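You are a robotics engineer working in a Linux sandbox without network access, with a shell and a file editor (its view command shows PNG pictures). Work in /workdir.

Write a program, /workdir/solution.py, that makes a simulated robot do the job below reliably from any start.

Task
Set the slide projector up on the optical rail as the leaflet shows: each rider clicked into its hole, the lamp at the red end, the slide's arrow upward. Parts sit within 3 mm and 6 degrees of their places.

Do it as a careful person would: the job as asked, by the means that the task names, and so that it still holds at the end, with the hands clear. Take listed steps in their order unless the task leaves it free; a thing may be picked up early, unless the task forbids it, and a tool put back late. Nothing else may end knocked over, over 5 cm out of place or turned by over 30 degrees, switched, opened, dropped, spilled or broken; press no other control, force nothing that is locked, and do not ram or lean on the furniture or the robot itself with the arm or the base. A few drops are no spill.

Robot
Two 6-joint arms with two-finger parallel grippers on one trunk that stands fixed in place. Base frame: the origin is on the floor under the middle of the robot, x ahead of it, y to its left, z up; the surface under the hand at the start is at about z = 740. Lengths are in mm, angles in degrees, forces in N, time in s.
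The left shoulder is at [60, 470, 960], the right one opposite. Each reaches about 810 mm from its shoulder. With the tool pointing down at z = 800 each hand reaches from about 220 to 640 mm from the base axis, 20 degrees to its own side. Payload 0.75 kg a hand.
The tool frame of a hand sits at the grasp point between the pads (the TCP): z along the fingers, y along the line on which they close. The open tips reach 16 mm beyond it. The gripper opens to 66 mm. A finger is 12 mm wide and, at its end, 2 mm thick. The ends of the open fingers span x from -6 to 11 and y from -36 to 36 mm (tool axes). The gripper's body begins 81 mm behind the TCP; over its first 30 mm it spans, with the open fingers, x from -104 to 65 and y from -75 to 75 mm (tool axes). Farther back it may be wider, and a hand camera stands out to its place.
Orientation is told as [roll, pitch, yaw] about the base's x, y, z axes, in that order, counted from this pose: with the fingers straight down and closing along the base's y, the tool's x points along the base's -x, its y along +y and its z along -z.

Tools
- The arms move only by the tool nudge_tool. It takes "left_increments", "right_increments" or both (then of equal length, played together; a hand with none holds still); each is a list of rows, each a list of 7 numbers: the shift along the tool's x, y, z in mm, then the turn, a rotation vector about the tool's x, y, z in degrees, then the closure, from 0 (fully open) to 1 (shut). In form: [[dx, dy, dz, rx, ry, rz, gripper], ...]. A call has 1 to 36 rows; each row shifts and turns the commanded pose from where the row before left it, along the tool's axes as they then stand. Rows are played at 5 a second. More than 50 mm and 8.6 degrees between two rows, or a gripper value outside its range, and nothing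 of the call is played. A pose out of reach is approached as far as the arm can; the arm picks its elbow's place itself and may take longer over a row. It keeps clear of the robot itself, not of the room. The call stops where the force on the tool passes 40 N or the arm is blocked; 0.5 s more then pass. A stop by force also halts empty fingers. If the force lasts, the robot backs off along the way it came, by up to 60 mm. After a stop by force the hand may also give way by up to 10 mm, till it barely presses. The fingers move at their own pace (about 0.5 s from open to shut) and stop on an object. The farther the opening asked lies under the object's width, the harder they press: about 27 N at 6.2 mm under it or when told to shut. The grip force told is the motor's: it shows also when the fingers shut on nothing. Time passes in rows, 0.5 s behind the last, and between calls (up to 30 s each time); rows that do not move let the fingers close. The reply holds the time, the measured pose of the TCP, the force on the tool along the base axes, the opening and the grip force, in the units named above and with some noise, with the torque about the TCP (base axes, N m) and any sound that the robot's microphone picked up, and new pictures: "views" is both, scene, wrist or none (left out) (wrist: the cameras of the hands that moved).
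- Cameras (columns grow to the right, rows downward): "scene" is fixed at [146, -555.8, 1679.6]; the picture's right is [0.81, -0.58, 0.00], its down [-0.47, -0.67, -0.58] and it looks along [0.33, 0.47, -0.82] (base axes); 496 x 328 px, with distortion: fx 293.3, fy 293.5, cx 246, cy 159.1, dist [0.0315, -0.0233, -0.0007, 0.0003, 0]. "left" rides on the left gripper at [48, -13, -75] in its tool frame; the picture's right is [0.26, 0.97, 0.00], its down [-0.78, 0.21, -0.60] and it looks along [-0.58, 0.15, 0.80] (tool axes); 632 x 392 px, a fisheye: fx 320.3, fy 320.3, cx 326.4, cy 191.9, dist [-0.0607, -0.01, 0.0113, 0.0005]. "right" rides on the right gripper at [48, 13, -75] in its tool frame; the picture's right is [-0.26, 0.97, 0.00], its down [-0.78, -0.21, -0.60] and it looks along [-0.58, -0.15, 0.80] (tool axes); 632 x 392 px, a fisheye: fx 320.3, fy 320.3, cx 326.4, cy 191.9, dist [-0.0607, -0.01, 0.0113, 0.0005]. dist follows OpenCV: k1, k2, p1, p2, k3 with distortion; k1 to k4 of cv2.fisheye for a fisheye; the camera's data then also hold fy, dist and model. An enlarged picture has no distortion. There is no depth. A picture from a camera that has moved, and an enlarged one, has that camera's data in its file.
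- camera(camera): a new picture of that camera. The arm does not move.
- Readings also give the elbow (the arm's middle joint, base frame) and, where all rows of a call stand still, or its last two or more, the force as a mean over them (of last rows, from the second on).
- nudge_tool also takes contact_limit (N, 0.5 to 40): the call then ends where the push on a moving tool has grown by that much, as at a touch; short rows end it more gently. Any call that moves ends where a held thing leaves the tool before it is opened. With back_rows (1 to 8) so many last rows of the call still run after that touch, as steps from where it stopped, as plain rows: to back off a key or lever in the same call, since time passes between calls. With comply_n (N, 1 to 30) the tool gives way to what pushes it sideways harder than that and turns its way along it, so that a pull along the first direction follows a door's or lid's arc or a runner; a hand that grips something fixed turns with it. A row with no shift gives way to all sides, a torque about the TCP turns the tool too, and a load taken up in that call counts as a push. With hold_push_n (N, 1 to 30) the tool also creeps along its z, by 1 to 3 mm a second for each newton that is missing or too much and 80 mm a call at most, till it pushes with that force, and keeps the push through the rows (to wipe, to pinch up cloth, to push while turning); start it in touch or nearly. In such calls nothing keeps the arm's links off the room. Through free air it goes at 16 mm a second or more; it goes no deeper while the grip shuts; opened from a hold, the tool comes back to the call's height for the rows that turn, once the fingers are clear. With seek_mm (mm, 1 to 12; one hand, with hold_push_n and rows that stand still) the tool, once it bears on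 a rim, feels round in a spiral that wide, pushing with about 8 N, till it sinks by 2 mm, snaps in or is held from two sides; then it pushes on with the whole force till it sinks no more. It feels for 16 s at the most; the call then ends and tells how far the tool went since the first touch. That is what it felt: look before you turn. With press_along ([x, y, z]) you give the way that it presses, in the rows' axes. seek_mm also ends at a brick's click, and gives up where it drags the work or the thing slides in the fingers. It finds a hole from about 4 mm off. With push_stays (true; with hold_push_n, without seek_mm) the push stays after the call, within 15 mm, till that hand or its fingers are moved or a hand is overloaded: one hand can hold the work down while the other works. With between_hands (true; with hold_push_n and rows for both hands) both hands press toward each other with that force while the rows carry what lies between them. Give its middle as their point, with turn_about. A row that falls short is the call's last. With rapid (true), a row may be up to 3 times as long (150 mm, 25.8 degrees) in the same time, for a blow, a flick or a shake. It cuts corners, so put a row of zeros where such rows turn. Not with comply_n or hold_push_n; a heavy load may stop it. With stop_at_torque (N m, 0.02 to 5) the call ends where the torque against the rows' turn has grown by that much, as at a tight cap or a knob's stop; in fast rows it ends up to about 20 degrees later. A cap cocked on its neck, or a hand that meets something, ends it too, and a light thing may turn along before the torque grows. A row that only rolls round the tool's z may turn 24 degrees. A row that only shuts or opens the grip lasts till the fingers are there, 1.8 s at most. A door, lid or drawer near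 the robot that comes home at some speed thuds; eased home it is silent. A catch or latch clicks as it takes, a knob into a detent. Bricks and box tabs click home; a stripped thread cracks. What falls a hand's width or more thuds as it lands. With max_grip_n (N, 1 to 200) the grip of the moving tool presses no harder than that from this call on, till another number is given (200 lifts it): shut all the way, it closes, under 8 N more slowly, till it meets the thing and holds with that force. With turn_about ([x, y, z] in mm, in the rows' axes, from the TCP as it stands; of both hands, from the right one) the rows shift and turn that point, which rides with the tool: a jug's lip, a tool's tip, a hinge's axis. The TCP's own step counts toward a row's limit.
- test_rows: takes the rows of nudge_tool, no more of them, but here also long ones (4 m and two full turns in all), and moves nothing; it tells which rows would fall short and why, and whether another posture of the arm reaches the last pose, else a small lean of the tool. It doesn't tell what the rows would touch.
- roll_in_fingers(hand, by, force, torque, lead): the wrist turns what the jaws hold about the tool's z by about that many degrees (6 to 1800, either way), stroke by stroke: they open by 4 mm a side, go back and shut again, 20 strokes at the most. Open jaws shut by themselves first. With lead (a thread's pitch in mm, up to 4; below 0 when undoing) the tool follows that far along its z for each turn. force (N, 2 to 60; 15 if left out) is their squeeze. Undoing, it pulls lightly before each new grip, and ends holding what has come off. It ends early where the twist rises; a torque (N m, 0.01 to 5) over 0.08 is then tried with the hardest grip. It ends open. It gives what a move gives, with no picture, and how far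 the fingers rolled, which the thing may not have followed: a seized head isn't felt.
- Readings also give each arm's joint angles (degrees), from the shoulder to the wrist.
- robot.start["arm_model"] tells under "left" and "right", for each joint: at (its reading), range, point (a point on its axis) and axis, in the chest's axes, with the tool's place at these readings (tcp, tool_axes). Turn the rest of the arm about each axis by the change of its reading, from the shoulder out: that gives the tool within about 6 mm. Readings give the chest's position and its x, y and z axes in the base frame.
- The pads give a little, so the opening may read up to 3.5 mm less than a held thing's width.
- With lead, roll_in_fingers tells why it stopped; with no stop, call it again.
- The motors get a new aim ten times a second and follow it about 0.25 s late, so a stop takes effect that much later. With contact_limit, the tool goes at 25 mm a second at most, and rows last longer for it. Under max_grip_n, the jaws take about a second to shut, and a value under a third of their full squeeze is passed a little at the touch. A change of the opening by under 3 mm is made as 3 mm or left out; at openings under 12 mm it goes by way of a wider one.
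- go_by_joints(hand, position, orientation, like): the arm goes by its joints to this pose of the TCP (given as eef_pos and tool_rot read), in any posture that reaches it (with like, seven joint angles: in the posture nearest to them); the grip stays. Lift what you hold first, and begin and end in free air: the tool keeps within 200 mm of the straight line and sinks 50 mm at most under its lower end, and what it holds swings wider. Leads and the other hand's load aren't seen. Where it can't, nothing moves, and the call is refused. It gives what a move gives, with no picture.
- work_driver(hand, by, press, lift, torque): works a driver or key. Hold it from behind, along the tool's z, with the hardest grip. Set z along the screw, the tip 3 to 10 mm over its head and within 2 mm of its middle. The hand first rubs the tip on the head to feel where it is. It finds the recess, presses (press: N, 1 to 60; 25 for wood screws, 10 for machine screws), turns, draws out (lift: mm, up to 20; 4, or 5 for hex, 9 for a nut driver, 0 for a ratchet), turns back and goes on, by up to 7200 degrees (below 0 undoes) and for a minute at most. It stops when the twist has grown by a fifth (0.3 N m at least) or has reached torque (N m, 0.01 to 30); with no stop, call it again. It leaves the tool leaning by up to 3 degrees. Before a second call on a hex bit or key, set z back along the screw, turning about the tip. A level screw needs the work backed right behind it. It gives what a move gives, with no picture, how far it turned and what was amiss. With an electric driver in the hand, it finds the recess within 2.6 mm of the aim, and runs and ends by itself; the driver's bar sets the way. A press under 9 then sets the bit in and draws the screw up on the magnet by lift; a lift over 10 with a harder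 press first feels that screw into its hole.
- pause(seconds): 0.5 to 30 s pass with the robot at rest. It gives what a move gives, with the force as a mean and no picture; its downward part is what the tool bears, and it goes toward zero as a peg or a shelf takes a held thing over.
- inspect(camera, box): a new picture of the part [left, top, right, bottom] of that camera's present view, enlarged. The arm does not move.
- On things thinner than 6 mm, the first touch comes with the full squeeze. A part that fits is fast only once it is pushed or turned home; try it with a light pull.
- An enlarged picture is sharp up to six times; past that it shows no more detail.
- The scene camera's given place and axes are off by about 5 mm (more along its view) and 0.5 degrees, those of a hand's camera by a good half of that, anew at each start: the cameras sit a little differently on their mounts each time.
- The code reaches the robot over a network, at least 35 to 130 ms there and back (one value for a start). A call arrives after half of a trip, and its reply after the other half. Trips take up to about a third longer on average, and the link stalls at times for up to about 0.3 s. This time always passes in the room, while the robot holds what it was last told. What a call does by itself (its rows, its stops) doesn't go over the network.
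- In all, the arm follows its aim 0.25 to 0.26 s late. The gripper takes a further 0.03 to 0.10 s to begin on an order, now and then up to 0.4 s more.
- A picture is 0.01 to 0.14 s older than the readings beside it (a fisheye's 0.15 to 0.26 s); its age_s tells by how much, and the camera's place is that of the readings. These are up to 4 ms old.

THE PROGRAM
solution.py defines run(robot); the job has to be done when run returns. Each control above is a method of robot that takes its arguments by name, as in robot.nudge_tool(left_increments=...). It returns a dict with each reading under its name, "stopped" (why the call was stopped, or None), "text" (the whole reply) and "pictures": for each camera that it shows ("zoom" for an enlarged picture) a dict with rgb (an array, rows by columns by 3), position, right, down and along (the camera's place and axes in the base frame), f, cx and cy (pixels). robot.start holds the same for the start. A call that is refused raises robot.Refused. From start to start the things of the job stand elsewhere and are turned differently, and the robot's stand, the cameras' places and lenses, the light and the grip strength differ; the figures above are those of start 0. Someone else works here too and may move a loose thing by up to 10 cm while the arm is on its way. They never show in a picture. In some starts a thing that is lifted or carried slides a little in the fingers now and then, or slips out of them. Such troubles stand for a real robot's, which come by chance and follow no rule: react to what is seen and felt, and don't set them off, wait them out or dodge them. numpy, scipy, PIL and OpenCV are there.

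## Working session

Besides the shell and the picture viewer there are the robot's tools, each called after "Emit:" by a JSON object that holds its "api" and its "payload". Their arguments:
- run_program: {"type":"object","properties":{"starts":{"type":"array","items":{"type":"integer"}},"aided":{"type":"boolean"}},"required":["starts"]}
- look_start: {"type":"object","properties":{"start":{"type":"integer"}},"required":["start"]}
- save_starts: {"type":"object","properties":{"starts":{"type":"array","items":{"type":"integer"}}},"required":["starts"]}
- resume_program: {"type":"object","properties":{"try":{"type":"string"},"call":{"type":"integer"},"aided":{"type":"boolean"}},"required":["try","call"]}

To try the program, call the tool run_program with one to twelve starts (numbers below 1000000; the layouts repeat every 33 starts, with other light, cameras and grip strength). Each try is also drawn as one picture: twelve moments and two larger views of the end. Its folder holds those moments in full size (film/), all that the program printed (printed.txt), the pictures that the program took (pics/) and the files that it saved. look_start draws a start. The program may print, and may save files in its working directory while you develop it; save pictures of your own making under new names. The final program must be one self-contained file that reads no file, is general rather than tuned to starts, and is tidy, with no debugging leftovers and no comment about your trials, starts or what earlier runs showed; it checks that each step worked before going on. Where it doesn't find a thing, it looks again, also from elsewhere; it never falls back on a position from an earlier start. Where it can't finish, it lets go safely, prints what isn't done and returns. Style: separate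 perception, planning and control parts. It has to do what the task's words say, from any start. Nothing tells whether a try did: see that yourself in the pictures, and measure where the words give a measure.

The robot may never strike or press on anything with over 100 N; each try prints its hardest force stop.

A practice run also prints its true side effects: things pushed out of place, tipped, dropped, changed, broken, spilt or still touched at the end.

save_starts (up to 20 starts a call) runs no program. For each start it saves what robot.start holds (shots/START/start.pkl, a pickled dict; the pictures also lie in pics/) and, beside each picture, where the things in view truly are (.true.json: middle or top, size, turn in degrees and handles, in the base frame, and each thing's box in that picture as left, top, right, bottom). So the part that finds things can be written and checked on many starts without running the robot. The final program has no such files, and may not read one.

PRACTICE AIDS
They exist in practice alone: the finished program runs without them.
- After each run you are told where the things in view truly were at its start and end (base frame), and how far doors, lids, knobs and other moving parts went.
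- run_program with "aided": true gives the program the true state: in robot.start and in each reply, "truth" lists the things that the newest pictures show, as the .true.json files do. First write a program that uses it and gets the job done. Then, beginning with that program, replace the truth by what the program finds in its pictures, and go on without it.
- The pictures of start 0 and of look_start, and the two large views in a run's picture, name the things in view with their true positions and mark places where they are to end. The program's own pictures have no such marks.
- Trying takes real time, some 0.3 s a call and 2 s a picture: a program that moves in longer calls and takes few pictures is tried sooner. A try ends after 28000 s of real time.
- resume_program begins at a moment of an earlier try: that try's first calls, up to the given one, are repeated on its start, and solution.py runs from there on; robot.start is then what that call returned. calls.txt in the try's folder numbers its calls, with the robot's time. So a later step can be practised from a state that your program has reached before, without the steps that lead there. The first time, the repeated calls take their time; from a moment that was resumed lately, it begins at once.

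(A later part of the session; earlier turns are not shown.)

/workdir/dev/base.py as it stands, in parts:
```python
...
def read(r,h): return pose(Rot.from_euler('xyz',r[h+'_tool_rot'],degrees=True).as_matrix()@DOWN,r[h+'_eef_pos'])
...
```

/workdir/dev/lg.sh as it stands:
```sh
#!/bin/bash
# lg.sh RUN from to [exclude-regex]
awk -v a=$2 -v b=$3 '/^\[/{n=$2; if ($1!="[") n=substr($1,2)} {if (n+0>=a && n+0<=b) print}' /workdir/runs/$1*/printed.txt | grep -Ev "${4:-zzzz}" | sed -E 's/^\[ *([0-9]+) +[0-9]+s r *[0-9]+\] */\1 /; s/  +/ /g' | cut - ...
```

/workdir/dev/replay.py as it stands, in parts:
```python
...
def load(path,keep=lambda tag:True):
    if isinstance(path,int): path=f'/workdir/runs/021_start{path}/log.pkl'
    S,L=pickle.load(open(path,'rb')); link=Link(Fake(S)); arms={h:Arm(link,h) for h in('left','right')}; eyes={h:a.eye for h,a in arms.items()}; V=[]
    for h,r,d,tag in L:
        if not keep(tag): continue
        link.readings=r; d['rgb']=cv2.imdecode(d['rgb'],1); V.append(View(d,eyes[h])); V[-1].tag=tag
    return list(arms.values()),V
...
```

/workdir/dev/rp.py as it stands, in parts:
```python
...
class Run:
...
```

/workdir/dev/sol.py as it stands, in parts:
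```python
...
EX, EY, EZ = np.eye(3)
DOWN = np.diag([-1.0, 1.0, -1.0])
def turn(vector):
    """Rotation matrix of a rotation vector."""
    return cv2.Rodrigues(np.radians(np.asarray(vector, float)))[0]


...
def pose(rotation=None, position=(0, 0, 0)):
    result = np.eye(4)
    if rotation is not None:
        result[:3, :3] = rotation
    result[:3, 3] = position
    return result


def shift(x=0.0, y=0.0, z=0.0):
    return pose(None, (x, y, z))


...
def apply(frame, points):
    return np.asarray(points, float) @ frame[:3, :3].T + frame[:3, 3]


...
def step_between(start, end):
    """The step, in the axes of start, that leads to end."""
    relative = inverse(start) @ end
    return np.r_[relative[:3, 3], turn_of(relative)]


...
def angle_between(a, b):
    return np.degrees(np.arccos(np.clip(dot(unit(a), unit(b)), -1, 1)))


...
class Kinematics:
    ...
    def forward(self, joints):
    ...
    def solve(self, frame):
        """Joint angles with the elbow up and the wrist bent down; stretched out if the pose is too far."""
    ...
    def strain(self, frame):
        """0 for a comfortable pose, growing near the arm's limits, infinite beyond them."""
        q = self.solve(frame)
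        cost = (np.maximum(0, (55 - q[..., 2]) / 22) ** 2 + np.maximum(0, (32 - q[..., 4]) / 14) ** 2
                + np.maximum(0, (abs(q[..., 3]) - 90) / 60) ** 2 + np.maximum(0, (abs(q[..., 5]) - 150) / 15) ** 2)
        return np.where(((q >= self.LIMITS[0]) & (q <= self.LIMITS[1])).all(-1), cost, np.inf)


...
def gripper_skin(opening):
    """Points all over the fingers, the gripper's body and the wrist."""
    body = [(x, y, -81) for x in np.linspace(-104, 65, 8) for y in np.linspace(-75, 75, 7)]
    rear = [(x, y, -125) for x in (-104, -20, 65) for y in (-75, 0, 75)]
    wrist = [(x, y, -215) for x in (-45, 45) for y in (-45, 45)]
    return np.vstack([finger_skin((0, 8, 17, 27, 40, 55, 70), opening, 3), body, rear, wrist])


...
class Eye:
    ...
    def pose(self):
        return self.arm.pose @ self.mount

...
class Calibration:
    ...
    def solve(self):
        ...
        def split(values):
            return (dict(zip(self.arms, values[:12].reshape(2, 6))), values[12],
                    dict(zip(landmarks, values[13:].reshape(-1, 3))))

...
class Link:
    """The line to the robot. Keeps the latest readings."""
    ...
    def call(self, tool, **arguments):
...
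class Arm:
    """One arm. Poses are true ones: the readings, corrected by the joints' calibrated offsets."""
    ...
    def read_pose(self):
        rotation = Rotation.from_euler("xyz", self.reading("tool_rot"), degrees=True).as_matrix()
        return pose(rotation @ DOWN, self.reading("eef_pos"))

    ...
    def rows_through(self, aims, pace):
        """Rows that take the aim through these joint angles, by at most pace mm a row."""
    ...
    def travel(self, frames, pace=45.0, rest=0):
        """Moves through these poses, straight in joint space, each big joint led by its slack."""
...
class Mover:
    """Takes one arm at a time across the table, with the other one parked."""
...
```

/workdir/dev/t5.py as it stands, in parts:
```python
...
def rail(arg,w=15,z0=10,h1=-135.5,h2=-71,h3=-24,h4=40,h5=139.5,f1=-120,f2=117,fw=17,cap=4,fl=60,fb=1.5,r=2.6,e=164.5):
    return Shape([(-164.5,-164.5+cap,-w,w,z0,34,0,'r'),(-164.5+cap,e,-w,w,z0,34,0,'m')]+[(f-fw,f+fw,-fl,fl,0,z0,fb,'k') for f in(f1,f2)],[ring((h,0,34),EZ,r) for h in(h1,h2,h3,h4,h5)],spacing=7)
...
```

View /workdir/runs/024_start104/film.png

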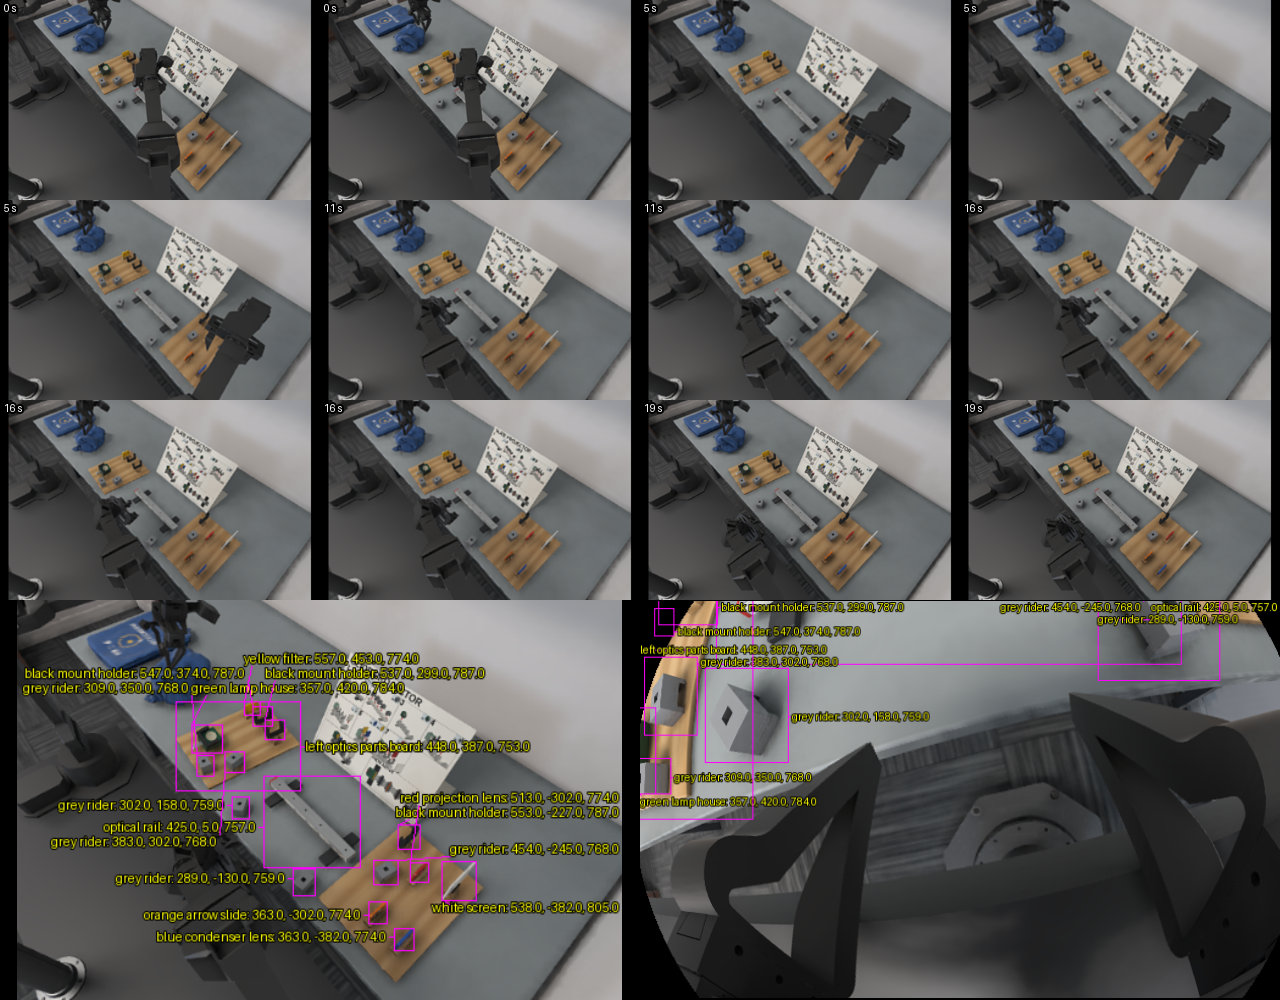

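```bash
cd /workdir && cat > dev/t24.py <<'E'

np.set_printoptions(precision=1, suppress=True, linewidth=200)
import pickle
def run(robot):
    link = Link(robot); arms = [Arm(link, 'left'), Arm(link, 'right')]
    for a in arms: a.travel([a.links.forward(Mover.PARK)])
    rng = np.random.default_rng(0); out = []
    for a in arms:
        n = 0
        while n < 300:
            p = [rng.uniform(200, 400), a.side * rng.uniform(-330, 500), 735]
            F = pose(turn(EZ * rng.uniform(-180, 180)) @ turn(EX * rng.normal(0, 8)) @ turn(EY * rng.uniform(-70, 70)) @ DOWN, p)
            H = shift(z=160) @ F
            if not a.links.strain(np.array([F, H])).max() < 8: continue
            n += 1
            fr = [*a.links.forward(np.linspace(a.aim, a.links.solve(H), 5)), F]
            rows = [[*step_between(x, y).tolist(), 0.0] for x, y in zip(fr, fr[1:])]
            out.append((a.name, F, robot.test_rows(**{a.name + '_increments': rows})['text']))
    pickle.dump(out, open('out.pkl', 'wb'))
    G = a.links.forward(np.array([78,46,86,-52,52,-66.]))
    a.travel([shift(x=-60, z=130) @ G], rest=1)
    rows = a.rows_through([a.links.solve(shift(x=-60, z=0) @ G)], 20)
    r = link.call('nudge_tool', right_increments=rows); print([l for l in r['text'].split('\n') if not l.startswith(('left_', 'right_', 'chest'))], r['stopped'])
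    print(a.read_pose[:3,3], a.links.forward(a.aim)[:3,3])
    r = link.call('nudge_tool', right_increments=[[0,0,-30,0,0,0,0]]);  print([l for l in r['text'].split('\n') if not l.startswith(('left_', 'right_', 'chest'))]);  print(a.read_pose[:3,3])
E
cat dev/sol.py dev/t24.py > solution.py; cd dev;  W=160 ./lg.sh 023_start112 350 390 "fingers |travel"
```

```text
350 gripped 43.5 pad [-0.2 -0.2 26.1]
351 inch z753.8 [3.3 0.9 1.9] F [-0.7 -0.7 -6. ]
352 inch z762.4 [-0.3 -0.6 -0.2] F [ 4.5 2.3 -4.5]
353 inch z771.1 [ 1.2 -0.2 0.1] F [-1.2 -1. -4.8]
354 match #354 rider sup 0.86 n 68 col 0.56 [-1.1 -0.2 -0.1 -0. 0.8 0.1]
354 plan rider [ 345.1 -359.7 790.5] held 0.1 right pinch 0 slant 15 q [ 31 13 130 -23 40 41] -> rider at station 5 right pinch 0 slant 7 q [ 37 18 121 9 37 -56
356 match #356 rider sup 0.86 n 68 col 0.81 [ 0.2 -0. -2.2 0.1 -0.9 -0.3]
356 match #356 assembly sup 0.80 n 281 [-0.1 -0.2 0.6 -0.2 0.1 -0. ]
356 match #356 assembly sup 0.53 n 172 [-0.1 -0.1 -0.1 0.1 -0.2 0. ]
358 match #358 rider sup 0.87 n 69 col 0.78 [0.2 0.1 0. 0.1 0. 0.1]
358 match #358 assembly sup 0.59 n 103 [ 0.2 0.1 -0.2 0.2 0.2 0. ]
359 inch z785.6 [0.9 0.7 1.3] F [-2.4 -0.8 0.8]
360 inch z781.5 [-0.9 -0.8 -0.7] F [1.1 0.1 2.3]
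361 inch z778.9 [ 0.9 1. -0.5] F [-4. -3.3 0.4]
362 inch z777.6 [-0.2 0.3 0.9] F [ 3.4 1.8 -4. ]
363 inch z772.1 [-1. -1.4 0.7] F [1.1 1.1 2.5]
364 inch z768.6 [-0.8 -0.9 0.3] F [-6. -6.3 4.1]
364 offer IN [-0.8 -0.9 6.8] F [-6. -6.3 4.1]
365 lean 14 [ 336.7 -241.2 768.5] F [4.8 2.2 5.6]
366 lean 24 [ 336.6 -241.5 767.8] F [ 5.5 3.9 10.8]
367 lean 32 [ 336.7 -241.4 766.8] F [ 4.6 4. 17.5]
368 lean 32 [ 336.7 -241.3 766.7] F [ 5. 4.1 18.7]
369 lean 32 [ 336.7 -241.2 766.5] F [ 3.4 2.8 18.5]
370 lean 2 [ 336.6 -241.1 766.6] F [ 2.1 0.9 -0.7]
370 home [-0.9 -0.9 4.5] F [ 2.1 0.9 -0.7]
373 match #373 assembly sup 0.72 n 115 [-0.1 -0.7 1. -0.3 0.6 -0.2]
373 match #373 assembly sup 0.75 n 63 [ 0.1 0.1 -0.6 0.1 -0.3 0.2]
373 match #373 rider sup 0.95 n 77 col 0.70 [ 0.2 0.1 4.5 1.3 -3.4 0.5]
373 PUT rider [ 337. -240.7 786.3] tilt 4
373 TROUBLE the rider at station 5 is not home
Trying again: the rider at station 5 is not home.
373 plan rider [ 337. -240.7 786.3] 0.0 right pinch 0 slant 12 q [ 43 24 110 -8 55 143] -> rider at station 5 right pinch 0 slant 15 q [ 45 26 109 -11 57 147]
375 match #375 rider sup 0.89 n 79 col 0.76 [-0.9 -0.3 0.5 0.4 -0. 0.2]
377 inch z819.2 [-0.7 -0.1 -0. ] F [-2.6 -1.3 1. ]
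378 inch z806.4 [-0.7 0.3 0.9] F [1.2 1.2 3. ]
379 inch z797.6 [ 0.3 -0.2 -0.5] F [-2.9 -2.4 1.1]
380 inch z792.7 [1. 1.1 0.7] F [-3.2 -3.4 2. ]
381 gripped 43.5 pad [ 1.2 -0.9 26.7]
382 inch z775.3 [ 1. 0.6 -1.4] F [-2.3 -1.9 -8.2]
383 inch z784.0 [-0.8 1.6 -3.4] F [ 2. 3.6 -12.8]
384 inch z792.7 [-0.9 0.6 -0.4] F [ 2.4 6.6 -12. ]
385 match #385 rider sup 0.79 n 67 col 0.74 [-0.3 -0.9 -0.2 0.2 -0.3 0.1]
385 plan rider [ 337.8 -241. 811.9] held 0.0 right pinch 0 slant 13 q [ 43 22 107 -7 63 140] -> rider at station 5 right pinch 0 slant 16 q [ 45 27 107 -11 59 1
387 match #387 rider sup 0.82 n 65 col 0.78 [ 0. 0. -0.1 -0.2 0.6 0.4]
387 match #387 assembly sup 0.32 n 39 [11.2 -8.7 0.3 -0. -0.1 -0.6]
387 TROUBLE the rail is not where it was
Trying again: the rail is not where it was.
389 heard: thud
389 STOP stopped in row 15 (right hand): the held thing left the tool; the commanded pose is now th ('right', [51.8, 10.7, 0.0, 99.9, -2.5, 74.8, 62.6], [299.3,
389 TROUBLE the right arm was stopped: stopped in row 15 (right hand): the held thing left the tool; the commanded pose is now the measured one
Trying again: the right arm was stopped: stopped in row 15 (right hand): the held thing left the tool; the commanded pose is now the measured one.
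```

Emit:
{"api": "run_program", "payload": {"starts": [104], "aided": true}}

```text
start 104: the program ran to its end; ended at 85 s after 605 calls; force stops 0; side effects: none; picture: runs/025_start104/film.png
truly, at the start (base frame, mm): optical rail middle [425.0, 5.0, 757.0], turned -91.0 degrees; green lamp house middle [357.0, 420.0, 784.0], turned -90.0 degrees; black mount holder middle [547.0, 374.0, 787.0], turned -97.0 degrees; black mount holder middle [553.0, -227.0, 787.0], turned -90.0 degrees; white screen middle [538.0, -382.0, 805.0], turned -90.0 degrees; yellow filter middle [557.0, 453.0, 774.0], turned -97.0 degrees; blue condenser lens middle [363.0, -382.0, 774.0], turned -90.0 degrees; orange arrow slide middle [363.0, -302.0, 774.0], turned -90.0 degrees; red projection lens middle [513.0, -302.0, 774.0], turned -90.0 degrees; grey rider middle [302.0, 158.0, 759.0], turned -51.0 degrees; grey rider middle [383.0, 302.0, 768.0], turned -85.0 degrees; grey rider middle [309.0, 350.0, 768.0], turned -14.0 degrees; grey rider middle [289.0, -130.0, 759.0], turned 99.0 degrees; grey rider middle [454.0, -245.0, 768.0], turned -101.0 degrees; left optics parts board middle [448.0, 387.0, 753.0], turned -97.0 degrees; right optics parts board middle [453.0, -302.0, 753.0], turned -90.0 degrees
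truly, at the end (base frame, mm): optical rail middle [425.0, 5.0, 757.0], turned -91.0 degrees; green lamp house middle [357.0, 420.0, 784.0], turned -90.0 degrees; black mount holder middle [537.0, 299.0, 787.0], turned -97.0 degrees; black mount holder middle [547.0, 374.0, 787.0], turned -97.0 degrees; black mount holder middle [553.0, -227.0, 787.0], turned -90.0 degrees; white screen middle [538.0, -382.0, 805.0], turned -90.0 degrees; yellow filter middle [557.0, 453.0, 774.0], turned -97.0 degrees; blue condenser lens middle [363.0, -382.0, 774.0], turned -90.0 degrees; orange arrow slide middle [363.0, -302.0, 774.0], turned -90.0 degrees; red projection lens middle [513.0, -302.0, 774.0], turned -90.0 degrees; grey rider middle [302.0, 158.0, 759.0], turned -51.0 degrees; grey rider middle [383.0, 302.0, 768.0], turned -85.0 degrees; grey rider middle [309.0, 350.0, 768.0], turned -14.0 degrees; grey rider middle [289.0, -130.0, 759.0], turned 99.0 degrees; grey rider middle [454.0, -245.0, 768.0], turned -101.0 degrees; left optics parts board middle [448.0, 387.0, 753.0], turned -97.0 degrees
['time_s: 83.8', "right hand out of reach, approached as far as the arm can: row 5 (row 5: the arm would meet the robot's body; short by 16.0 mm and 0.0 degrees)", "right joints allow a turn about the tool's z of: [10.0, -20.0]"] None
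[227.7   6.3 830.1] [226.6  -0.2 770.5]
['time_s: 84.6', "right joints allow a turn about the tool's z of: [40.0, -40.0]"]
[209.8   3.  836.4]
```

```bash
cd /workdir && cat > dev/t25.py <<'E'
import pickle,re,numpy as np
from sol import *
o=pickle.load(open('/workdir/runs/025_start104/out.pkl','rb'))
import collections
print(collections.Counter(re.sub(r'[-\d.]+','#',t.split(';')[0])[:110] for _,_,t in o))
sk=gripper_skin(66.); D=[]
for h,F,t in o:
    m=re.search(r"row 5: the arm would meet the robot's body; short by ([\d.]+)",t)
    if m and 'row 4' not in t: D.append((F,float(m.group(1))))
    elif 'every' in t: D.append((F,0))
    else: print(h,F[:3,3].round(),round(angle_between(F[:3,2],-EZ)),t[:150])
best=[]
for X in range(150,260,5):
  for Z in range(730,830,5):
    for Y in (300,400,500,600,900):
      e=[]
      for F,s in D:
        P=apply(F,sk); P=P[(P[:,0]<X)&(abs(P[:,1])<Y)]
        e.append((max(Z-P[:,2].min(),0) if len(P) else 0)-s)
      e=np.array(e); best.append((np.abs(e).mean(),X,Z,Y,(e<-3).sum(),e.min().round()))
print(sorted(best)[:6]); print(sorted(b for b in best if b[4]==0)[:5]);print(sorted(b for b in best if b[4]<4)[:5]); print(sum(s>0 for F,s in D),len(D))
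E
cd dev && python3 t25.py 2>&1 | sed 's/np.float64//g; s/np.int64//g' | cut -c1-400 | tail -22
cd ../runs; for s in 99 100 103 104 108 112; do echo == $s; python3 - $s <<'E'
import sys,re
L=open(f'023_start{sys.argv[1]}/printed.txt').read().split('\n')
cur=None
for l in L:
    if 'plan lamp' in l: break
    if 'plan rider' in l and 'held' in l and 'station' in l: print(); print(re.sub(r' +',' ',l.split('->')[1]).replace('rider at station ','').replace('pinch ','p').replace('slant ','s'),end=' ')
    if 'offer' in l: print('|',re.sub(r' +',' ',l.split('offer')[1].split('F')[0]),end='')
    m=re.search(r'lean (\d+) \[(.*?)\] F \[(.*?)\]',l)
    if m and int(m.group(1))>2: print('%.0f@%.1f'%(float(m.group(3).split()[2]),float(m.group(2).split()[2])%100),end=' ')
    if 'snap' in l: print('SNAP',end=' ')
    if 'PUT rider' in l and cur: print('=>',re.sub(r' +',' ',l.split('tilt')[1]).replace('rider at station ',''),end=' ')
    if 'surveyed' in l: cur=1
print()
E
done
```

```text
left [287. 372. 735.] 54 left hand would fall short: row 5 (row 5: joint 6 at its end (1 is at the shoulder); short by 66.0 mm and 0.0 degrees; another posture of the arm reac
left [267. 223. 735.] 69 left hand would fall short: row 4, 5 (row 4: the arm would meet the robot's body; short by 20.0 mm and 7.0 degrees; no clear posture reaches the last 
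left [378. 430. 735.] 36 left hand would fall short: row 5 (row 5: joint 6 at its end (1 is at the shoulder); short by 60.0 mm and 0.0 degrees; another posture of the arm reac
left [318. 456. 735.] 46 left hand would fall short: row 5 (row 5: joint 6 at its end (1 is at the shoulder); short by 70.0 mm and 0.0 degrees; another posture of the arm reac
left [325. 414. 735.] 35 left hand would fall short: row 5 (row 5: joint 6 at its end (1 is at the shoulder); short by 60.0 mm and 0.0 degrees; another posture of the arm reac
left [305. 260. 735.] 59 left hand would fall short: row 5 (row 5: joint 6 at its end (1 is at the shoulder); short by 78.0 mm and 0.0 degrees; no clear posture reaches the la
left [226. 331. 735.] 59 left hand would fall short: row 4, 5 (row 4: the arm would meet the robot's body; short by 9.0 mm and 7.0 degrees; no clear posture reaches the last p
right [ 282. -409.  735.] 40 right hand would fall short: row 4, 5 (row 4: the arm would meet the robot's body; short by 4.0 mm and 3.0 degrees; no clear posture reaches the last 
right [ 282. -299.  735.] 36 right hand would fall short: row 5 (row 5: joint 6 at its end (1 is at the shoulder); short by 50.0 mm and 0.0 degrees; another posture of the arm rea
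right [ 253. -328.  735.] 62 right hand would fall short: row 4, 5 (row 4: the arm would meet the robot's body; short by 28.0 mm and 19.0 degrees; no clear posture reaches the las
right [ 203. -403.  735.] 29 right hand would fall short: row 4, 5 (row 4: the arm would meet the robot's body; short by 20.0 mm and 15.0 degrees; no clear posture reaches the las
right [ 214. -474.  735.] 62 right hand would fall short: row 4, 5 (row 4: the arm would meet the robot's body; short by 15.0 mm and 10.0 degrees; no clear posture reaches the las
right [ 374. -230.  735.] 60 right hand would fall short: row 5 (row 5: joint 6 at its end (1 is at the shoulder); short by 114.0 mm and 0.0 degrees; another posture of the arm re
right [ 239. -470.  735.] 42 right hand would fall short: row 4, 5 (row 4: the arm would meet the robot's body; short by 16.0 mm and 14.0 degrees; no clear posture reaches the las
right [ 281. -346.  735.] 58 right hand would fall short: row 5 (row 5: joint 6 at its end (1 is at the shoulder); short by 99.0 mm and 0.0 degrees; no clear posture reaches the l
right [ 206. -422.  735.] 44 right hand would fall short: row 4, 5 (row 4: the arm would meet the robot's body; short by 26.0 mm and 9.0 degrees; no clear posture reaches the last
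right [ 257. -396.  735.] 16 right hand would fall short: row 5 (row 5: the arm can't take that pose from this posture; short by 46.0 mm and 0.0 degrees; no clear posture reaches 
right [ 236. -488.  735.] 22 right hand would fall short: row 4, 5 (row 4: the arm would meet the robot's body; short by 5.0 mm and 3.0 degrees; no clear posture reaches the last 
[((7.958091230523024), 180, 815, 900, (98), (-98.0)), ((7.980235132411289), 180, 815, 600, (98), (-98.0)), ((7.983414708574609), 175, 820, 900, (91), (-93.0)), ((8.005558610462872), 175, 820, 600, (91), (-93.0)), ((8.033493545690787), 180, 820, 900, (73), (-93.0)), ((8.05563744757905), 180, 820, 600, (73), (-93.0))]
[]
[]
159 577
== 99
=>  0 
 1 left p1 s8 q [56 42 77 -8 57 59] 8@68.2 |  IN [-0.8 0.7 6.3] 11@67.4 SNAP 17@62.8 =>  0 1 [ 0.6 -0.4 0. 0. 0. 0. ] fast 
 2 left p0 s16 q [ 54 47 68 13 53 -44] 5@70.1 10@67.9 |  IN [ 0.2 -0.1 5.2] 13@67.2 SNAP 18@62.8 =>  0 2 [ 1. 0.4 0. 0. 0. -0.1] fast 
 3 left p0 s23 q [ 56 53 58 17 51 -44] 9@68.9 13@67.8 |  IN [-0. -0.6 6.4] 15@67.2 21@65.0 SNAP 27@62.9 =>  0 3 [0. 0.1 0. 0. 0. 0. ] fast 
 4 right p1 s6 q [49 31 97 -5 47 54] |  IN [ 0.5 -1. 7. ] 8@68.2 15@66.4 SNAP 21@62.8 =>  0 4 [0. 0.3 0. 0. 0. 0.2] fast 
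 5 right p1 s14 q [ 44 19 120 -20 32 61] 4@69.5 7@68.8 |  IN [ 0.3 -0.6 6.4] 8@67.9 17@66.2 SNAP 18@62.7 =>  0 5 [ 1.8 -1.2 0. 0. 0. 0.2] fast 
== 100

 1 left p0 s15 q [ 48 31 100 17 40 -54] 5@70.2 8@68.4 |  IN [-0. -0.3 6.4] 11@67.4 19@66.0 SNAP 21@62.5 =>  0 1 [ 0.1 0.7 0. 0. 0. -0.1] fast 
 2 left p0 s8 q [ 57 51 60 -3 77 149] |  IN [ 0.5 -0.1 5.9] 14@66.8 SNAP 21@62.5 =>  0 2 [-0.7 -0.5 0. 0. 0. 0.2] fast 
 3 left p0 s8 q [ 58 51 60 6 64 -35] 14@71.5 15@71.3 |  IN [-0.1 0.4 7.6] 18@71.3 24@71.1 32@71.0 12@71.7 15@71.7 |  MISS [-0. -0.2 8. ] 10@71.8 18@71.7 |  IN [ 0.6 -3.2 7.7] 18@71.6 23@71.5 31@71.3 13@71.6 17@71.4 |  IN [ 0. -0.3 7.7] 18@71.5 25@71.3 31@71.2 |  MISS [ 1.4 -0.8 11.1] 7@69.0 |  IN [ 0.8 -1.4 4.8] 15@66.9 SNAP 20@62.8 =>  0 3 [-0.2 -0.7 0. 0. 0. -0.1] fast 
 4 right p0 s16 q [ 48 32 97 17 40 -54] 4@70.9 7@69.5 |  IN [0.1 0.3 5.8] 8@68.8 16@66.9 SNAP 20@63.0 =>  0 4 [0.1 0.1 0. 0. 0. 0. ] fast 
 5 right p0 s16 q [ 38 23 114 23 37 -69] 9@68.3 |  IN [0.2 0.2 5.9] 8@68.1 17@67.0 SNAP 19@62.8 =>  0 5 [-0.3 -0.2 0. 0. 0. -0. ] fast 
== 103

 1 left p0 s16 q [ 53 34 94 4 37 -14] 5@68.8 6@68.6 |  IN [-0. -0.3 7.5] 8@67.9 15@65.9 SNAP 20@61.5 =>  0 1 [ 0.1 -0.1 0. 0. 0. -0.1] fast 
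 2 left p0 s7 q [54 51 60 1 63 -9] 6@69.0 |  IN [0.4 0.1 6.9] 10@66.7 16@62.3 SNAP 30@60.3 =>  0 2 [ 0.1 0.5 0. 0. 0. -0.1] fast 
 3 left p0 s16 q [ 55 56 51 3 58 -10] 6@66.8 |  IN [0.4 0.3 6.6] 11@66.4 19@64.9 24@62.5 27@61.9 SNAP 30@61.4 =>  0 3 [-0.7 -0.1 0. 0. 0. -0.2] fast 
 4 right p0 s15 q [ 39 45 72 17 61 -86] 4@68.4 |  IN [0. 0. 6.] 11@67.1 SNAP 17@62.0 =>  0 4 [-1.8 0.1 0. 0. 0. 0. ] fast 
 5 right p1 s15 q [35 35 93 -3 38 11] 5@68.8 |  IN [-0.1 -0.1 6.8] 10@67.5 20@65.8 SNAP 22@62.6 =>  0 5 [-0.2 0.4 0. 0. 0. 0.2] fast 
== 104

 1 left p0 s16 q [ 46 46 71 -11 76 140] 12@69.7 17@69.3 |  MISS [ 0.6 -1.7 8.4] 6@67.4 |  IN [ 0.1 -0. 6.2] 12@65.6 17@61.5 SNAP 28@59.7 =>  0 1 [ 0.2 -0.5 0. 0. 0. -0.4] fast 
 2 left p0 s8 q [ 45 42 77 6 55 -47] 6@68.3 9@66.4 |  IN [ 0. -0. 5.1] 12@65.3 SNAP 21@60.2 =>  0 2 [0.5 0.6 0. 0. 0. 0. ] fast 
 3 left p1 s16 q [ 56 48 66 -16 58 64] 9@66.6 |  IN [-0.2 -0.5 5.5] 16@64.8 22@61.5 30@61.0 SNAP 30@60.0 =>  0 3 [-0.1 -0.6 0. 0. 0. 0.1] fast 
 4 right p0 s15 q [ 47 47 69 13 54 -50] 5@70.8 7@69.6 |  IN [ 0. -0.1 7.4] 7@68.5 17@66.2 SNAP 22@62.2 =>  0 4 [-0.4 0.4 0. 0. 0. 0. ] fast 
 5 right p1 s15 q [ 47 34 93 -16 43 59] 4@69.6 |  IN [ 0. -0.3 6.6] 6@68.8 17@66.8 22@66.0 22@65.4 22@64.1 =>  2 5 [ 0.1 -0.1 2.6 -1.9 -1.6 -0.4]  10@2.7 19@1.4 SNAP 24@99.8 =>  0 5 [ 0.5 0.3 0. 0. 0. -0.2] fast 
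== 108

 1 left p0 s15 q [ 51 36 91 15 42 -48] 6@67.9 |  IN [0.7 0.3 6.9] 11@66.5 SNAP 15@62.5 =>  0 1 [ 0.3 0.1 0. 0. 0. -0.1] fast 
 2 left p1 s7 q [60 51 59 -7 67 64] |  IN [-0.1 0.3 6. ] 12@66.0 SNAP 21@62.1 =>  0 2 [-0.1 0.6 0. 0. 0. 0.1] fast 
 3 left p0 s15 q [ 58 54 56 8 58 -34] 4@68.5 |  IN [ 0.3 -1. 5.3] 14@66.2 SNAP 20@62.1 =>  0 3 [ 0.6 0.4 0. 0. 0. -0. ] fast 
 4 right p0 s-1 q [ 50 35 91 -1 56 -41] |  IN [0.3 1.5 6.5] 8@66.5 16@64.3 SNAP 21@60.6 =>  0 4 [-0.2 -0.3 0. 0. 0. 0. ] fast 
 5 right p0 s15 q [ 45 29 102 -12 59 142] 6@67.7 8@67.1 |  IN [-0.1 -0. 6.5] 9@67.0 15@65.8 19@62.7 SNAP 25@60.8 =>  0 5 [-0.3 0.2 0. 0. 0. 0.1] fast 
== 112

 1 left p0 s7 q [ 57 50 62 -4 74 143] 5@69.6 |  IN [ 0.1 -0.9 6.8] 11@68.5 19@66.7 SNAP 26@63.1 =>  0 1 [ 0.2 -0.3 0. 0. 0. -0.5] fast 
 2 left p0 s7 q [ 58 53 56 5 65 -38] 6@69.4 |  IN [ 0.1 -0.2 6.6] 11@68.0 18@64.7 SNAP 26@62.6 =>  0 2 [ 0.1 0.2 0. 0. 0. -0.1] fast 
 3 right p0 s30 q [ 45 29 108 48 26 -81] 5@71.7 |  IN [ 0.2 -0.3 6.9] 9@72.0 20@71.8 26@71.8 |  IN [0.4 0.3 6.6] 5@71.7 14@68.7 21@68.2 21@67.7 22@67.2 =>  5 
 3 right p0 s8 q [ 52 35 90 6 48 -38] 3@71.9 5@71.0 |  IN [-0. -0.3 7.9] 7@70.7 14@67.8 20@64.9 SNAP 22@63.1 =>  0 3 [-0.6 0.3 0. 0. 0. -0.1] fast 
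 4 right p0 s16 q [ 44 26 109 20 36 -58] -0@71.1 4@70.3 |  IN [-0.7 -0.3 7. ] 3@70.2 11@68.6 18@67.4 21@67.0 23@66.6 =>  3 4 [-0.5 0. 3.9 0.3 2.9 1.4]  10@4.8 16@4.7 28@4.6 =>  5 4 [-1. 0.2 3.3 0.3 5.3 1.4]  6@4.5 16@4.4 27@4.2 =>  5 4 [-0.7 0.2 3.5 0.3 5.1 1.3]  
 5 right p0 s7 q [ 37 18 121 9 37 -56] |  IN [-0.8 -0.9 6.8] 6@68.5 11@67.8 18@66.8 19@66.7 18@66.5 =>  4 
 5 right p0 s16 q [ 45 27 107 -11 59 146] 
```

```bash
cd /workdir
cat > dev/t25.py <<'E'
import pickle,re,numpy as np
from rp import *
R=Run('023_start104')
o=pickle.load(open('/workdir/runs/025_start104/out.pkl','rb'))
sk=gripper_skin(66.); D=[]
for h,F,t in o:
    m=re.search(r"row 5: the arm would meet the robot's body; short by ([\d.]+)",t)
    L=R.arms[h].links
    if m and 'row 4' not in t: D.append((F,float(m.group(1)),L))
    elif 'every' in t: D.append((F,0,L))
    elif 'body' not in t: print(h,L.solve(F).round(),L.solve(shift(z=80)@F).round(),L.solve(shift(z=160)@F).round())
best=[]
def pred(F,X,Z,Rr,Z2):
    P=apply(F,sk); d=np.hypot(P[:,0]-60,abs(P[:,1])-470)
    return max((np.where(d<Rr,Z2,np.where(P[:,0]<X,Z,0))-P[:,2]).max(),0)
for X in range(170,215,5):
  for Z in range(815,840,5):
    for Rr in (0,100,120,140,160):
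     for Z2 in (860,900,940,980):
      e=np.array([pred(F,X,Z,Rr,Z2)-s for F,s,_ in D]); best.append((round(np.abs(e).mean(),1),X,Z,Rr,Z2,(e<-3).sum(),e.min().round()))
print(sorted(best)[:3]); print(sorted(best,key=lambda b:b[0]+b[5]/3)[:5])
b=sorted(best,key=lambda b:b[0]+b[5]/3)[0]
for F,s,L in D:
    p=pred(F,*b[1:5])
    if p-s<-6: print(F[:3,3].round(),round(-np.sign(F[2,0])*angle_between(F[:3,2],-EZ)),L.solve(shift(z=s)@F).round(),s,round(p))
E
cd dev && python3 t25.py 2>&1 | sed 's/np.float64//g; s/np.int64//g; s/  */ /g' | cut -c1-300 | tail -45
```

```text
left [ 44. 37. 163. -133. 55. -152.] [ 44. 3. 167. -108. 39. 172.] [ 44. -28. 163. -64. 42. 116.]
left [ 66. 43. 166. -142. 66. -141.] [ 66. 4. 172. -125. 43. -171.] [ 66. -33. 167. -70. 36. 122.]
left [ 54. 45. 159. -157. 74. -162.] [ 54. 14. 166. -151. 52. -174.] [ 54. -19. 164. -120. 26. 148.]
left [ 58. 28. 154. -149. 38. -154.] [ 58. 3. 156. -119. 21. 171.] [ 58. -17. 151. -53. 23. 101.]
left [-17. 40. 145. 86. 54. 167.] [ -17. 19. 150. 74. 57. -173.] [ -17. -2. 149. 63. 65. -149.]
left [ 16. 28. 149. -152. 32. -162.] [ 16. 6. 150. -122. 17. 165.] [ 16. -12. 146. -48. 19. 89.]
left [-25. 38. 158. 133. 56. 160.] [ -25. 8. 163. 115. 42. -173.] [ -25. -19. 159. 77. 39. -125.]
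left [ -2. 27. 157. 148. 38. 158.] [ -2. 1. 158. 113. 21. -162.] [ -2. -21. 153. 48. 26. -93.]
left [ 71. 43. 141. -110. 60. -167.] [ 71. 23. 146. -101. 56. 176.] [ 71. 3. 147. -87. 55. 152.]
right [ 20. 28. 153. 136. 37. 164.] [ 20. 3. 155. 102. 25. -157.] [ 20. -17. 151. 54. 31. -104.]
right [ 54. 44. 137. -140. 61. -165.] [ 54. 25. 142. -133. 51. -176.] [ 54. 6. 142. -118. 40. 163.]
right [ 70. 46. 153. -111. 63. -156.] [ 70. 20. 160. -101. 58. -177.] [ 70. -8. 160. -82. 57. 149.]
right [ 24. 18. 160. -165. 14. 141.] [ 24. -10. 160. -14. 16. -11.] [ 24. -29. 152. -6. 42. -20.]
[((7.7), 180, 815, 100, 860, (92), (-61.0)), ((7.8), 175, 820, 100, 860, (86), (-61.0)), ((7.8), 180, 820, 100, 860, (68), (-61.0))]
[((11.8), 180, 835, 100, 900, (5), (-21.0)), ((13.4), 180, 835, 100, 940, (2), (-9.0)), ((13.4), 180, 835, 120, 900, (3), (-15.0)), ((12.6), 185, 830, 100, 900, (6), (-21.0)), ((11.5), 180, 835, 120, 860, (10), (-55.0))]
[ 327. -122. 735.] -55 [ 74. 34. 100. -59. 72. -64.] 120.0 111
[ 205. -474. 735.] 15 [ 14. -17. 155. -15. 52. -155.] 112.0 91
```

```bash
cd /workdir
cd dev; W=170 ./lg.sh 023_start100 405 432 "fingers |travel|inch|lean" | head -40; W=170 ./lg.sh 023_start108 255 271 "fingers |travel|inch|lean"; W=170 ./lg.sh 023_start108 286 318 "fingers |travel|inch|lean"; python3 ov.py 023_start100 412,414 0.75 2; cp ../tmp/a.png ../tmp/b.png; python3 ov.py 023_start108 270,315 0.75 2; python3 -c "
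import cv2,numpy as np
cv2.imwrite('../tmp/a.png',np.vstack([cv2.imread('../tmp/b.png'),cv2.imread('../tmp/a.png')]))"
```

```text
405 gripped 39.1 pad [-6.5 -0.2 83.3]
409 match #409 lamp sup 0.73 n 75 col 0.58 [ 0.8 -0.4 0.1 0.2 -1.1 0.1]
412 match #412 lamp sup 0.73 n 65 col 0.58 [ 0.4 0.4 -0.4 -0.2 -0.3 -0.4]
412 match #412 assembly sup 0.00 n 0 [ 0. 0. -0. -0. 0. 0.]
412 TROUBLE the rail is not where it was
Trying again: the rail is not where it was.
415 match #415 assembly sup 0.31 n 510 [-0. 0.6 0.6 -0.2 -0. 7.8]
415 match #415 assembly sup 0.31 n 510 [ 0.1 0.6 0.8 -0.1 0.1 -0.2]
415 match #415 assembly sup 0.31 n 510 [ 0.2 0.6 0.8 -0. 0.2 -8.1]
415 match #415 assembly sup 0.25 n 516 [-8.5 -0.7 -5.3 -0. -1.1 0.4]
415 match #415 assembly sup 0.25 n 537 [-4.1 0.8 4.7 -2.3 0.8 -0.4]
415 match #415 assembly sup 0.24 n 413 [-3.5 -3.5 -2.3 -1.5 -0.3 -0.1]
415 match #415 assembly sup 0.29 n 495 [ -8.7 -27. -25.6 -2.7 2. -6.7]
415 match #415 assembly sup 0.20 n 439 [-1.3 -7.8 -4.8 0.7 0.1 -2.5]
415 match #415 assembly sup 0.28 n 423 [-30.4 58.2 41.2 9.9 2.1 2.3]
417 match #417 assembly sup 0.37 n 475 [0.6 0.2 0.6 0.1 0. 8. ]
417 match #417 assembly sup 0.37 n 471 [0.7 0.1 0.7 0.2 0.2 0.1]
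417 match #417 assembly sup 0.38 n 462 [ 0.7 0. 0.7 0.2 0.3 -7.8]
417 match #417 assembly sup 0.38 n 156 [ 0.7 -44.6 -18. -6.2 -1.9 1.4]
417 match #417 assembly sup 0.35 n 199 [-4.2 -4.5 -6. 0.4 -2.2 -0.5]
417 match #417 assembly sup 0.26 n 546 [-39.8 -32. 20.1 -7. 6.9 -2. ]
417 match #417 assembly sup 0.24 n 600 [-30.7 -13.8 10.1 2.3 4.4 1. ]
417 match #417 assembly sup 0.18 n 502 [ 2.7 0.9 2.2 0.6 -0.6 -0.9]
417 match #417 assembly sup 0.23 n 423 [-26.2 43.3 19.8 3.8 -0.5 9.6]
419 match #419 assembly sup 0.39 n 425 [ 1.1 1.1 -0.2 0.5 0.6 8.1]
419 match #419 assembly sup 0.39 n 427 [ 1.2 1. -0.2 0.6 0.5 0.1]
419 match #419 assembly sup 0.39 n 431 [ 0.7 0.8 0.4 0.7 0.4 -7.8]
419 match #419 assembly sup 0.27 n 624 [ 42.7 -27.9 42.1 -4.4 -6.7 -7.2]
419 match #419 assembly sup 0.28 n 617 [-32.1 25.1 29.2 1.2 6.2 -7.5]
419 match #419 assembly sup 0.37 n 408 [ 44.6 -5.1 -18.8 1.1 -4.1 5.1]
419 match #419 assembly sup 0.32 n 448 [-0.3 0.3 0.4 -1.4 0.2 1.2]
419 match #419 assembly sup 0.29 n 608 [-47.2 -52.7 11.2 -4.1 4.8 3.4]
419 match #419 assembly sup 0.28 n 624 [36.8 53.4 32.7 5.2 -5.9 1.4]
419 TROUBLE the rail was not found
Trying again: the rail was not found.
422 match #422 assembly sup 0.34 n 514 [-0. 0.9 0.4 -0.1 -0.2 7.8]
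422 match #422 assembly sup 0.34 n 514 [ 0.1 0.9 0.5 -0.1 -0.2 -0.2]
422 match #422 assembly sup 0.34 n 514 [ 0.2 0.9 0.5 -0.1 -0.1 -8.2]
422 match #422 assembly sup 0.25 n 520 [-7.3 -1.5 -3.9 -0.4 -1. 0.5]
422 match #422 assembly sup 0.24 n 548 [-0.6 0.4 2. -1.3 0.2 -0.2]
257 match #257 lamp sup 0.80 n 182 col 0.55 [-0.2 -0.3 0.6 0.1 -0.4 -0.1]
263 gripped 49.3 pad [-3.8 0.5 75.2]
267 match #267 lamp sup 0.78 n 135 col 0.39 [ 0.4 0. 0.1 -0. -0.1 -0.1]
270 match #270 lamp sup 0.82 n 121 col 0.40 [ 0.8 0.7 -0.3 0.2 -0.5 -0.8]
270 match #270 assembly sup 0.00 n 0 [-0. -0. 0. -0. 0. 0.]
270 TROUBLE the rail is not where it was
Trying again: the rail is not where it was.
294 match #294 assembly sup 0.69 n 598 [-1.1 0.4 0.4 0.2 -0.2 8. ]
294 match #294 assembly sup 0.68 n 598 [-1. 0.6 0.4 0.2 -0.1 0. ]
294 match #294 assembly sup 0.68 n 598 [-0.9 0.7 0.4 0.1 -0.1 -7.9]
297 recognise #297 lamp 0.83 [466.5 61.2 765.5] tilt 90
297 match #297 lamp sup 0.35 n 214 col 0.55 [-17.7 -10.3 -4.2 -9.2 0.2 5.4]
297 PUT lamp [466.5 61.2 765.5] tilt 90
300 match #300 lamp sup 0.92 n 154 col 0.60 [-0.6 0. 0.6 -0.2 -0.1 -0.1]
302 match #302 lamp sup 0.92 n 154 col 0.59 [-0.2 0.2 -0.2 0. 0.1 -0.1]
308 gripped 59.4 pad [21.1 0.4 59.2]
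312 match #312 lamp sup 0.90 n 146 col 0.56 [-0.2 0.1 0.5 -0.1 0.1 0.5]
315 match #315 lamp sup 0.79 n 145 col 0.49 [-0. 0.3 -0.2 0. -0.2 -0.4]
315 match #315 assembly sup 0.00 n 0 [-0. -0. -0. 0. 0. -0.]
315 TROUBLE the rail is not where it was
Trying again: the rail is not where it was.Traceback (most recent call last):
  File "/workdir/dev/ov.py", line 12, in <module>
    im=cv2.imread(pics[views.index(n)]); k=640/im.shape[1]
                       ~~~~~~~~~~~^^^
ValueError: 414 is not in list
Traceback (most recent call last):
  File "<string>", line 3, in <module>
    cv2.imwrite('../tmp/a.png',np.vstack([cv2.imread('../tmp/b.png'),cv2.imread('../tmp/a.png')]))
                               ~~~~~~~~~^^^^^^^^^^^^^^^^^^^^^^^^^^^^^^^^^^^^^^^^^^^^^^^^^^^^^^^^^
ValueError: all the input array dimensions except for the concatenation axis must match exactly, but along dimension 1, the array at index 0 has size 1440 and the array at index 1 has size 960
```

View /workdir/tmp/a.png

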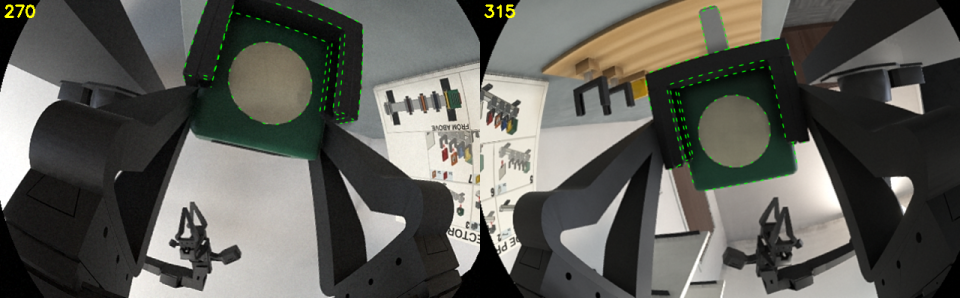

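```bash
cd /workdir/runs && for s in 022_start5 023_start99 023_start100 023_start103 023_start104 023_start108; do echo == $s; grep -E "offer|  home|PUT lamp|plan (lamp|holder|screen|yellow)|TROUBLE|SEATED" $s/printed.txt | sed -E 's/^\[ *([0-9]+) +[0-9]+s r *[0-9]+\] */\1 /; s/  +/ /g' | awk '/plan lamp/{f=1} /plan yellow/{exit} f' | grep -vE "plan (holder|screen)|plan lamp.*held|SEATED|  *home" | sed -E 's/ F \[.*//; s/ at station//' | cut -c1-150 | head -24; done; cd ../dev; python3 ov.py 023_start100 -412,-415,-417,-419 0.9 2
```

```text
== 022_start5
499 plan lamp [343.8 426.2 781. ] 7.0 left pinch 2 slant 31 q [ 16 32 104 -14 73 -151] -> [528. -42. 765.1] HALT left pinch 2 slant 22 q [ 37 63 42 20
519 plan lamp [523.1 2.3 766.6] 2.8 left pinch 1 slant 56 q [ 30 60 65 72 49 -109] -> lamp 1 left pinch 1 slant -30 q [ 60 51 52 -16 103 -32]
540 offer MISS [ 2.9 -4.6 18.1]
554 offer MISS [ 0. 0.1 17.2]
562 offer MISS [ 1.2 -1.5 18. ]
570 offer IN [-0.8 2.4 9.5]
579 plan lamp [351. 90.3 824.7] 0.0 left pinch 0 slant 11 q [ 55 36 77 -7 75 145] -> lamp 1 left pinch 0 slant 15 q [ 56 40 71 -9 82 147]
600 offer IN [-0.1 1.3 12.8]
638 offer MISS [-0. -0.9 18.8]
646 offer MISS [ 1.3 -1.2 18.4]
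655 offer IN [ 0.2 0.8 13.9]
767 offer MISS [ 0.1 0.1 18.2]
777 offer IN [-0.3 0.7 11.6]
== 023_start99
290 plan lamp [453.1 414.8 774.6] 7.7 left pinch 4 slant 30 q [ -1 19 126 59 25 -98] -> [453. -20.2 766.6] HALT left pinch 4 slant 30 q [ 51 62 42 6 4
315 plan lamp [476.1 -58.9 768.5] 2.8 right pinch 1 slant 46 q [ 27 64 52 49 75 -111] -> lamp 1 right pinch 1 slant -45 q [50 37 86 56 32 99]
340 offer IN [ 0.3 0.2 14.5]
348 PUT lamp [368.7 47.2 825.4] tilt 2 lamp 1 [-0.4 -0.1 -1.2 0.5 -2.3 0.9] 
372 offer IN [-0.3 -0.2 13.4]
405 offer MISS [ 0.4 -1.4 20. ]
419 offer IN [ 0.1 0. 14.9]
453 offer IN [ 0.8 0.5 14.2]
487 offer IN [-0.2 -1.5 13.7]
== 023_start100
392 plan lamp [299.3 577. 766.5] 3.3 left pinch 5 slant -38 q [-53 29 122 31 61 12] -> lamp 1 left pinch 5 slant 52 q [ 71 24 111 -72 52 123]
412 TROUBLE the rail is not where it was
419 TROUBLE the rail was not found
426 TROUBLE the rail was not found
443 PUT lamp [472.5 120.9 766.9] tilt 90
443 plan lamp [472.5 120.9 766.9] 4.3 right pinch 6 slant 38 q [ 50 58 55 23 32 -24] -> lamp 1 right pinch 6 slant -52 q [ 80 60 43 -54 74 -86]
468 offer IN [-1.1 -0.8 6.8]
474 PUT lamp [350.6 97.8 826.7] tilt 1 lamp 1 [ 0. -0.1 0.4 0.7 -0.9 0.1] 
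505 offer MISS [-0.2 -1.9 18.2]
516 offer IN [ 0.3 0.6 13.2]
546 offer IN [-0.2 -0.2 15. ]
582 offer IN [ 0.1 0.1 14.1]
617 offer MISS [10.5 2.5 22.3]
630 offer MISS [ 1. 1.4 18.6]
641 offer MISS [ 1. 2.1 18.1]
652 offer MISS [ 3. 2.8 17.9]
662 offer IN [ 1.1 -2.7 12.7]
== 023_start103
268 plan lamp [533.4 467.2 765.8] 7.8 left pinch 2 slant -15 q [ 2 57 52 -3 85 -10] -> [ 391.8 -159. 765.3] HALT left pinch 2 slant -15 q [ 69 68 31 -
291 plan lamp [514.4 76.1 766.9] 4.8 right pinch 2 slant 30 q [ 55 63 44 -17 46 34] -> lamp 1 right pinch 2 slant -60 q [43 49 69 69 62 71]
317 offer IN [ 1. -4.4 4.5]
323 PUT lamp [360.6 62.4 825. ] tilt 1 lamp 1 [-0.5 0. -0.3 0.7 -0.9 -0.1] 
348 offer IN [-0.2 0.2 14.2]
379 offer IN [-2.3 2.8 9.8]
412 offer IN [ 0.1 -0.2 9.9]
442 offer IN [ 0.6 -0.2 14.7]
== 023_start104
262 plan lamp [342.9 426.5 781.5] 6.4 left pinch 2 slant 32 q [ 17 32 104 -14 73 -151] -> [366. 0. 765.1] HALT left pinch 2 slant 22 q [ 73 43 83 -28 
284 plan lamp [321.2 4.2 768.1] 3.1 right pinch 1 slant -38 q [ 78 46 86 -50 51 -68] -> lamp 1 right pinch 1 slant 52 q [ 52 60 44 48 41 -66]
295 TROUBLE the fingers did not close right on the lamp
295 plan lamp [321.7 6. 766.4] 3.1 left pinch 1 slant 53 q [ 82 49 89 -68 58 129] -> lamp 1 left pinch 1 slant -38 q [ 51 56 44 -24 109 -40]
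307 TROUBLE the fingers did not close right on the lamp
307 plan lamp [321. 4. 766.1] 3.2 right pinch 2 slant -37 q [ 79 45 85 -48 52 -71] -> lamp 1 right pinch 2 slant 52 q [ 51 57 48 49 41 -67]
311 TROUBLE the lamp is not where it was
375 TROUBLE the fingers did not close right on the holder
393 TROUBLE the fingers did not close right on the holder
421 offer IN [0.4 0.2 0.4]
447 offer MISS [ 0.9 -3.1 19.3]
460 offer IN [-0.1 -5. 2.1]
485 TROUBLE the holder does not sit in the fingers as it should
488 TROUBLE the holder does not sit in the fingers as it should
493 TROUBLE the holder does not sit in the fingers as it should
517 PUT lamp [324.9 -0.5 765.5] tilt 90
== 023_start108
252 plan lamp [313.6 555.1 767.2] 6.8 left pinch 1 slant -37 q [-54 22 142 59 43 24] -> lamp 1 HALT left pinch 1 slant 52 q [ 41 25 112 88 36 -121]
270 TROUBLE the rail is not where it was
277 TROUBLE the rail was not found
284 TROUBLE the rail was not found
297 PUT lamp [466.5 61.2 765.5] tilt 90
297 plan lamp [466.5 61.2 765.5] 5.3 right pinch 4 slant -30 q [ 48 56 56 21 43 139] -> lamp 1 right pinch 4 slant 60 q [ 48 38 98 99 37 -127]
315 TROUBLE the rail is not where it was
333 PUT lamp [496.7 26.2 766.4] tilt 90
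333 plan lamp [496.7 26.2 766.4] 7.8 left pinch 9 slant 45 q [ 35 52 71 58 40 -81] -> lamp 1 HALT left pinch 9 slant -45 q [ 40 27 114 81 33 62]
359 offer IN [-0.2 -0. 13.4]
366 PUT lamp [353.6 54.1 825. ] tilt 2 lamp 1 [ 0.3 -0.5 0.1 1.2 -1.7 -0.2] 
366 plan lamp [354.6 55.5 824.9] 0.1 left pinch 0 slant 15 q [ 50 44 64 12 82 -131] -> lamp 1 left pinch 0 slant 15 q [ 57 46 59 -8 88 150]
390 offer IN [0.1 0.3 7.7]
396 PUT lamp [354.5 55.2 824. ] tilt 1 lamp 1 [ 0. 0.1 -0.8 -0. 0.8 0.1] 
419 offer IN [-0.4 -0.7 14.9]
446 offer IN [-0.3 0.3 13. ]
479 offer IN [ 0.2 -0.2 14.1]
512 offer IN [ 0.2 -0.5 14.6]
```

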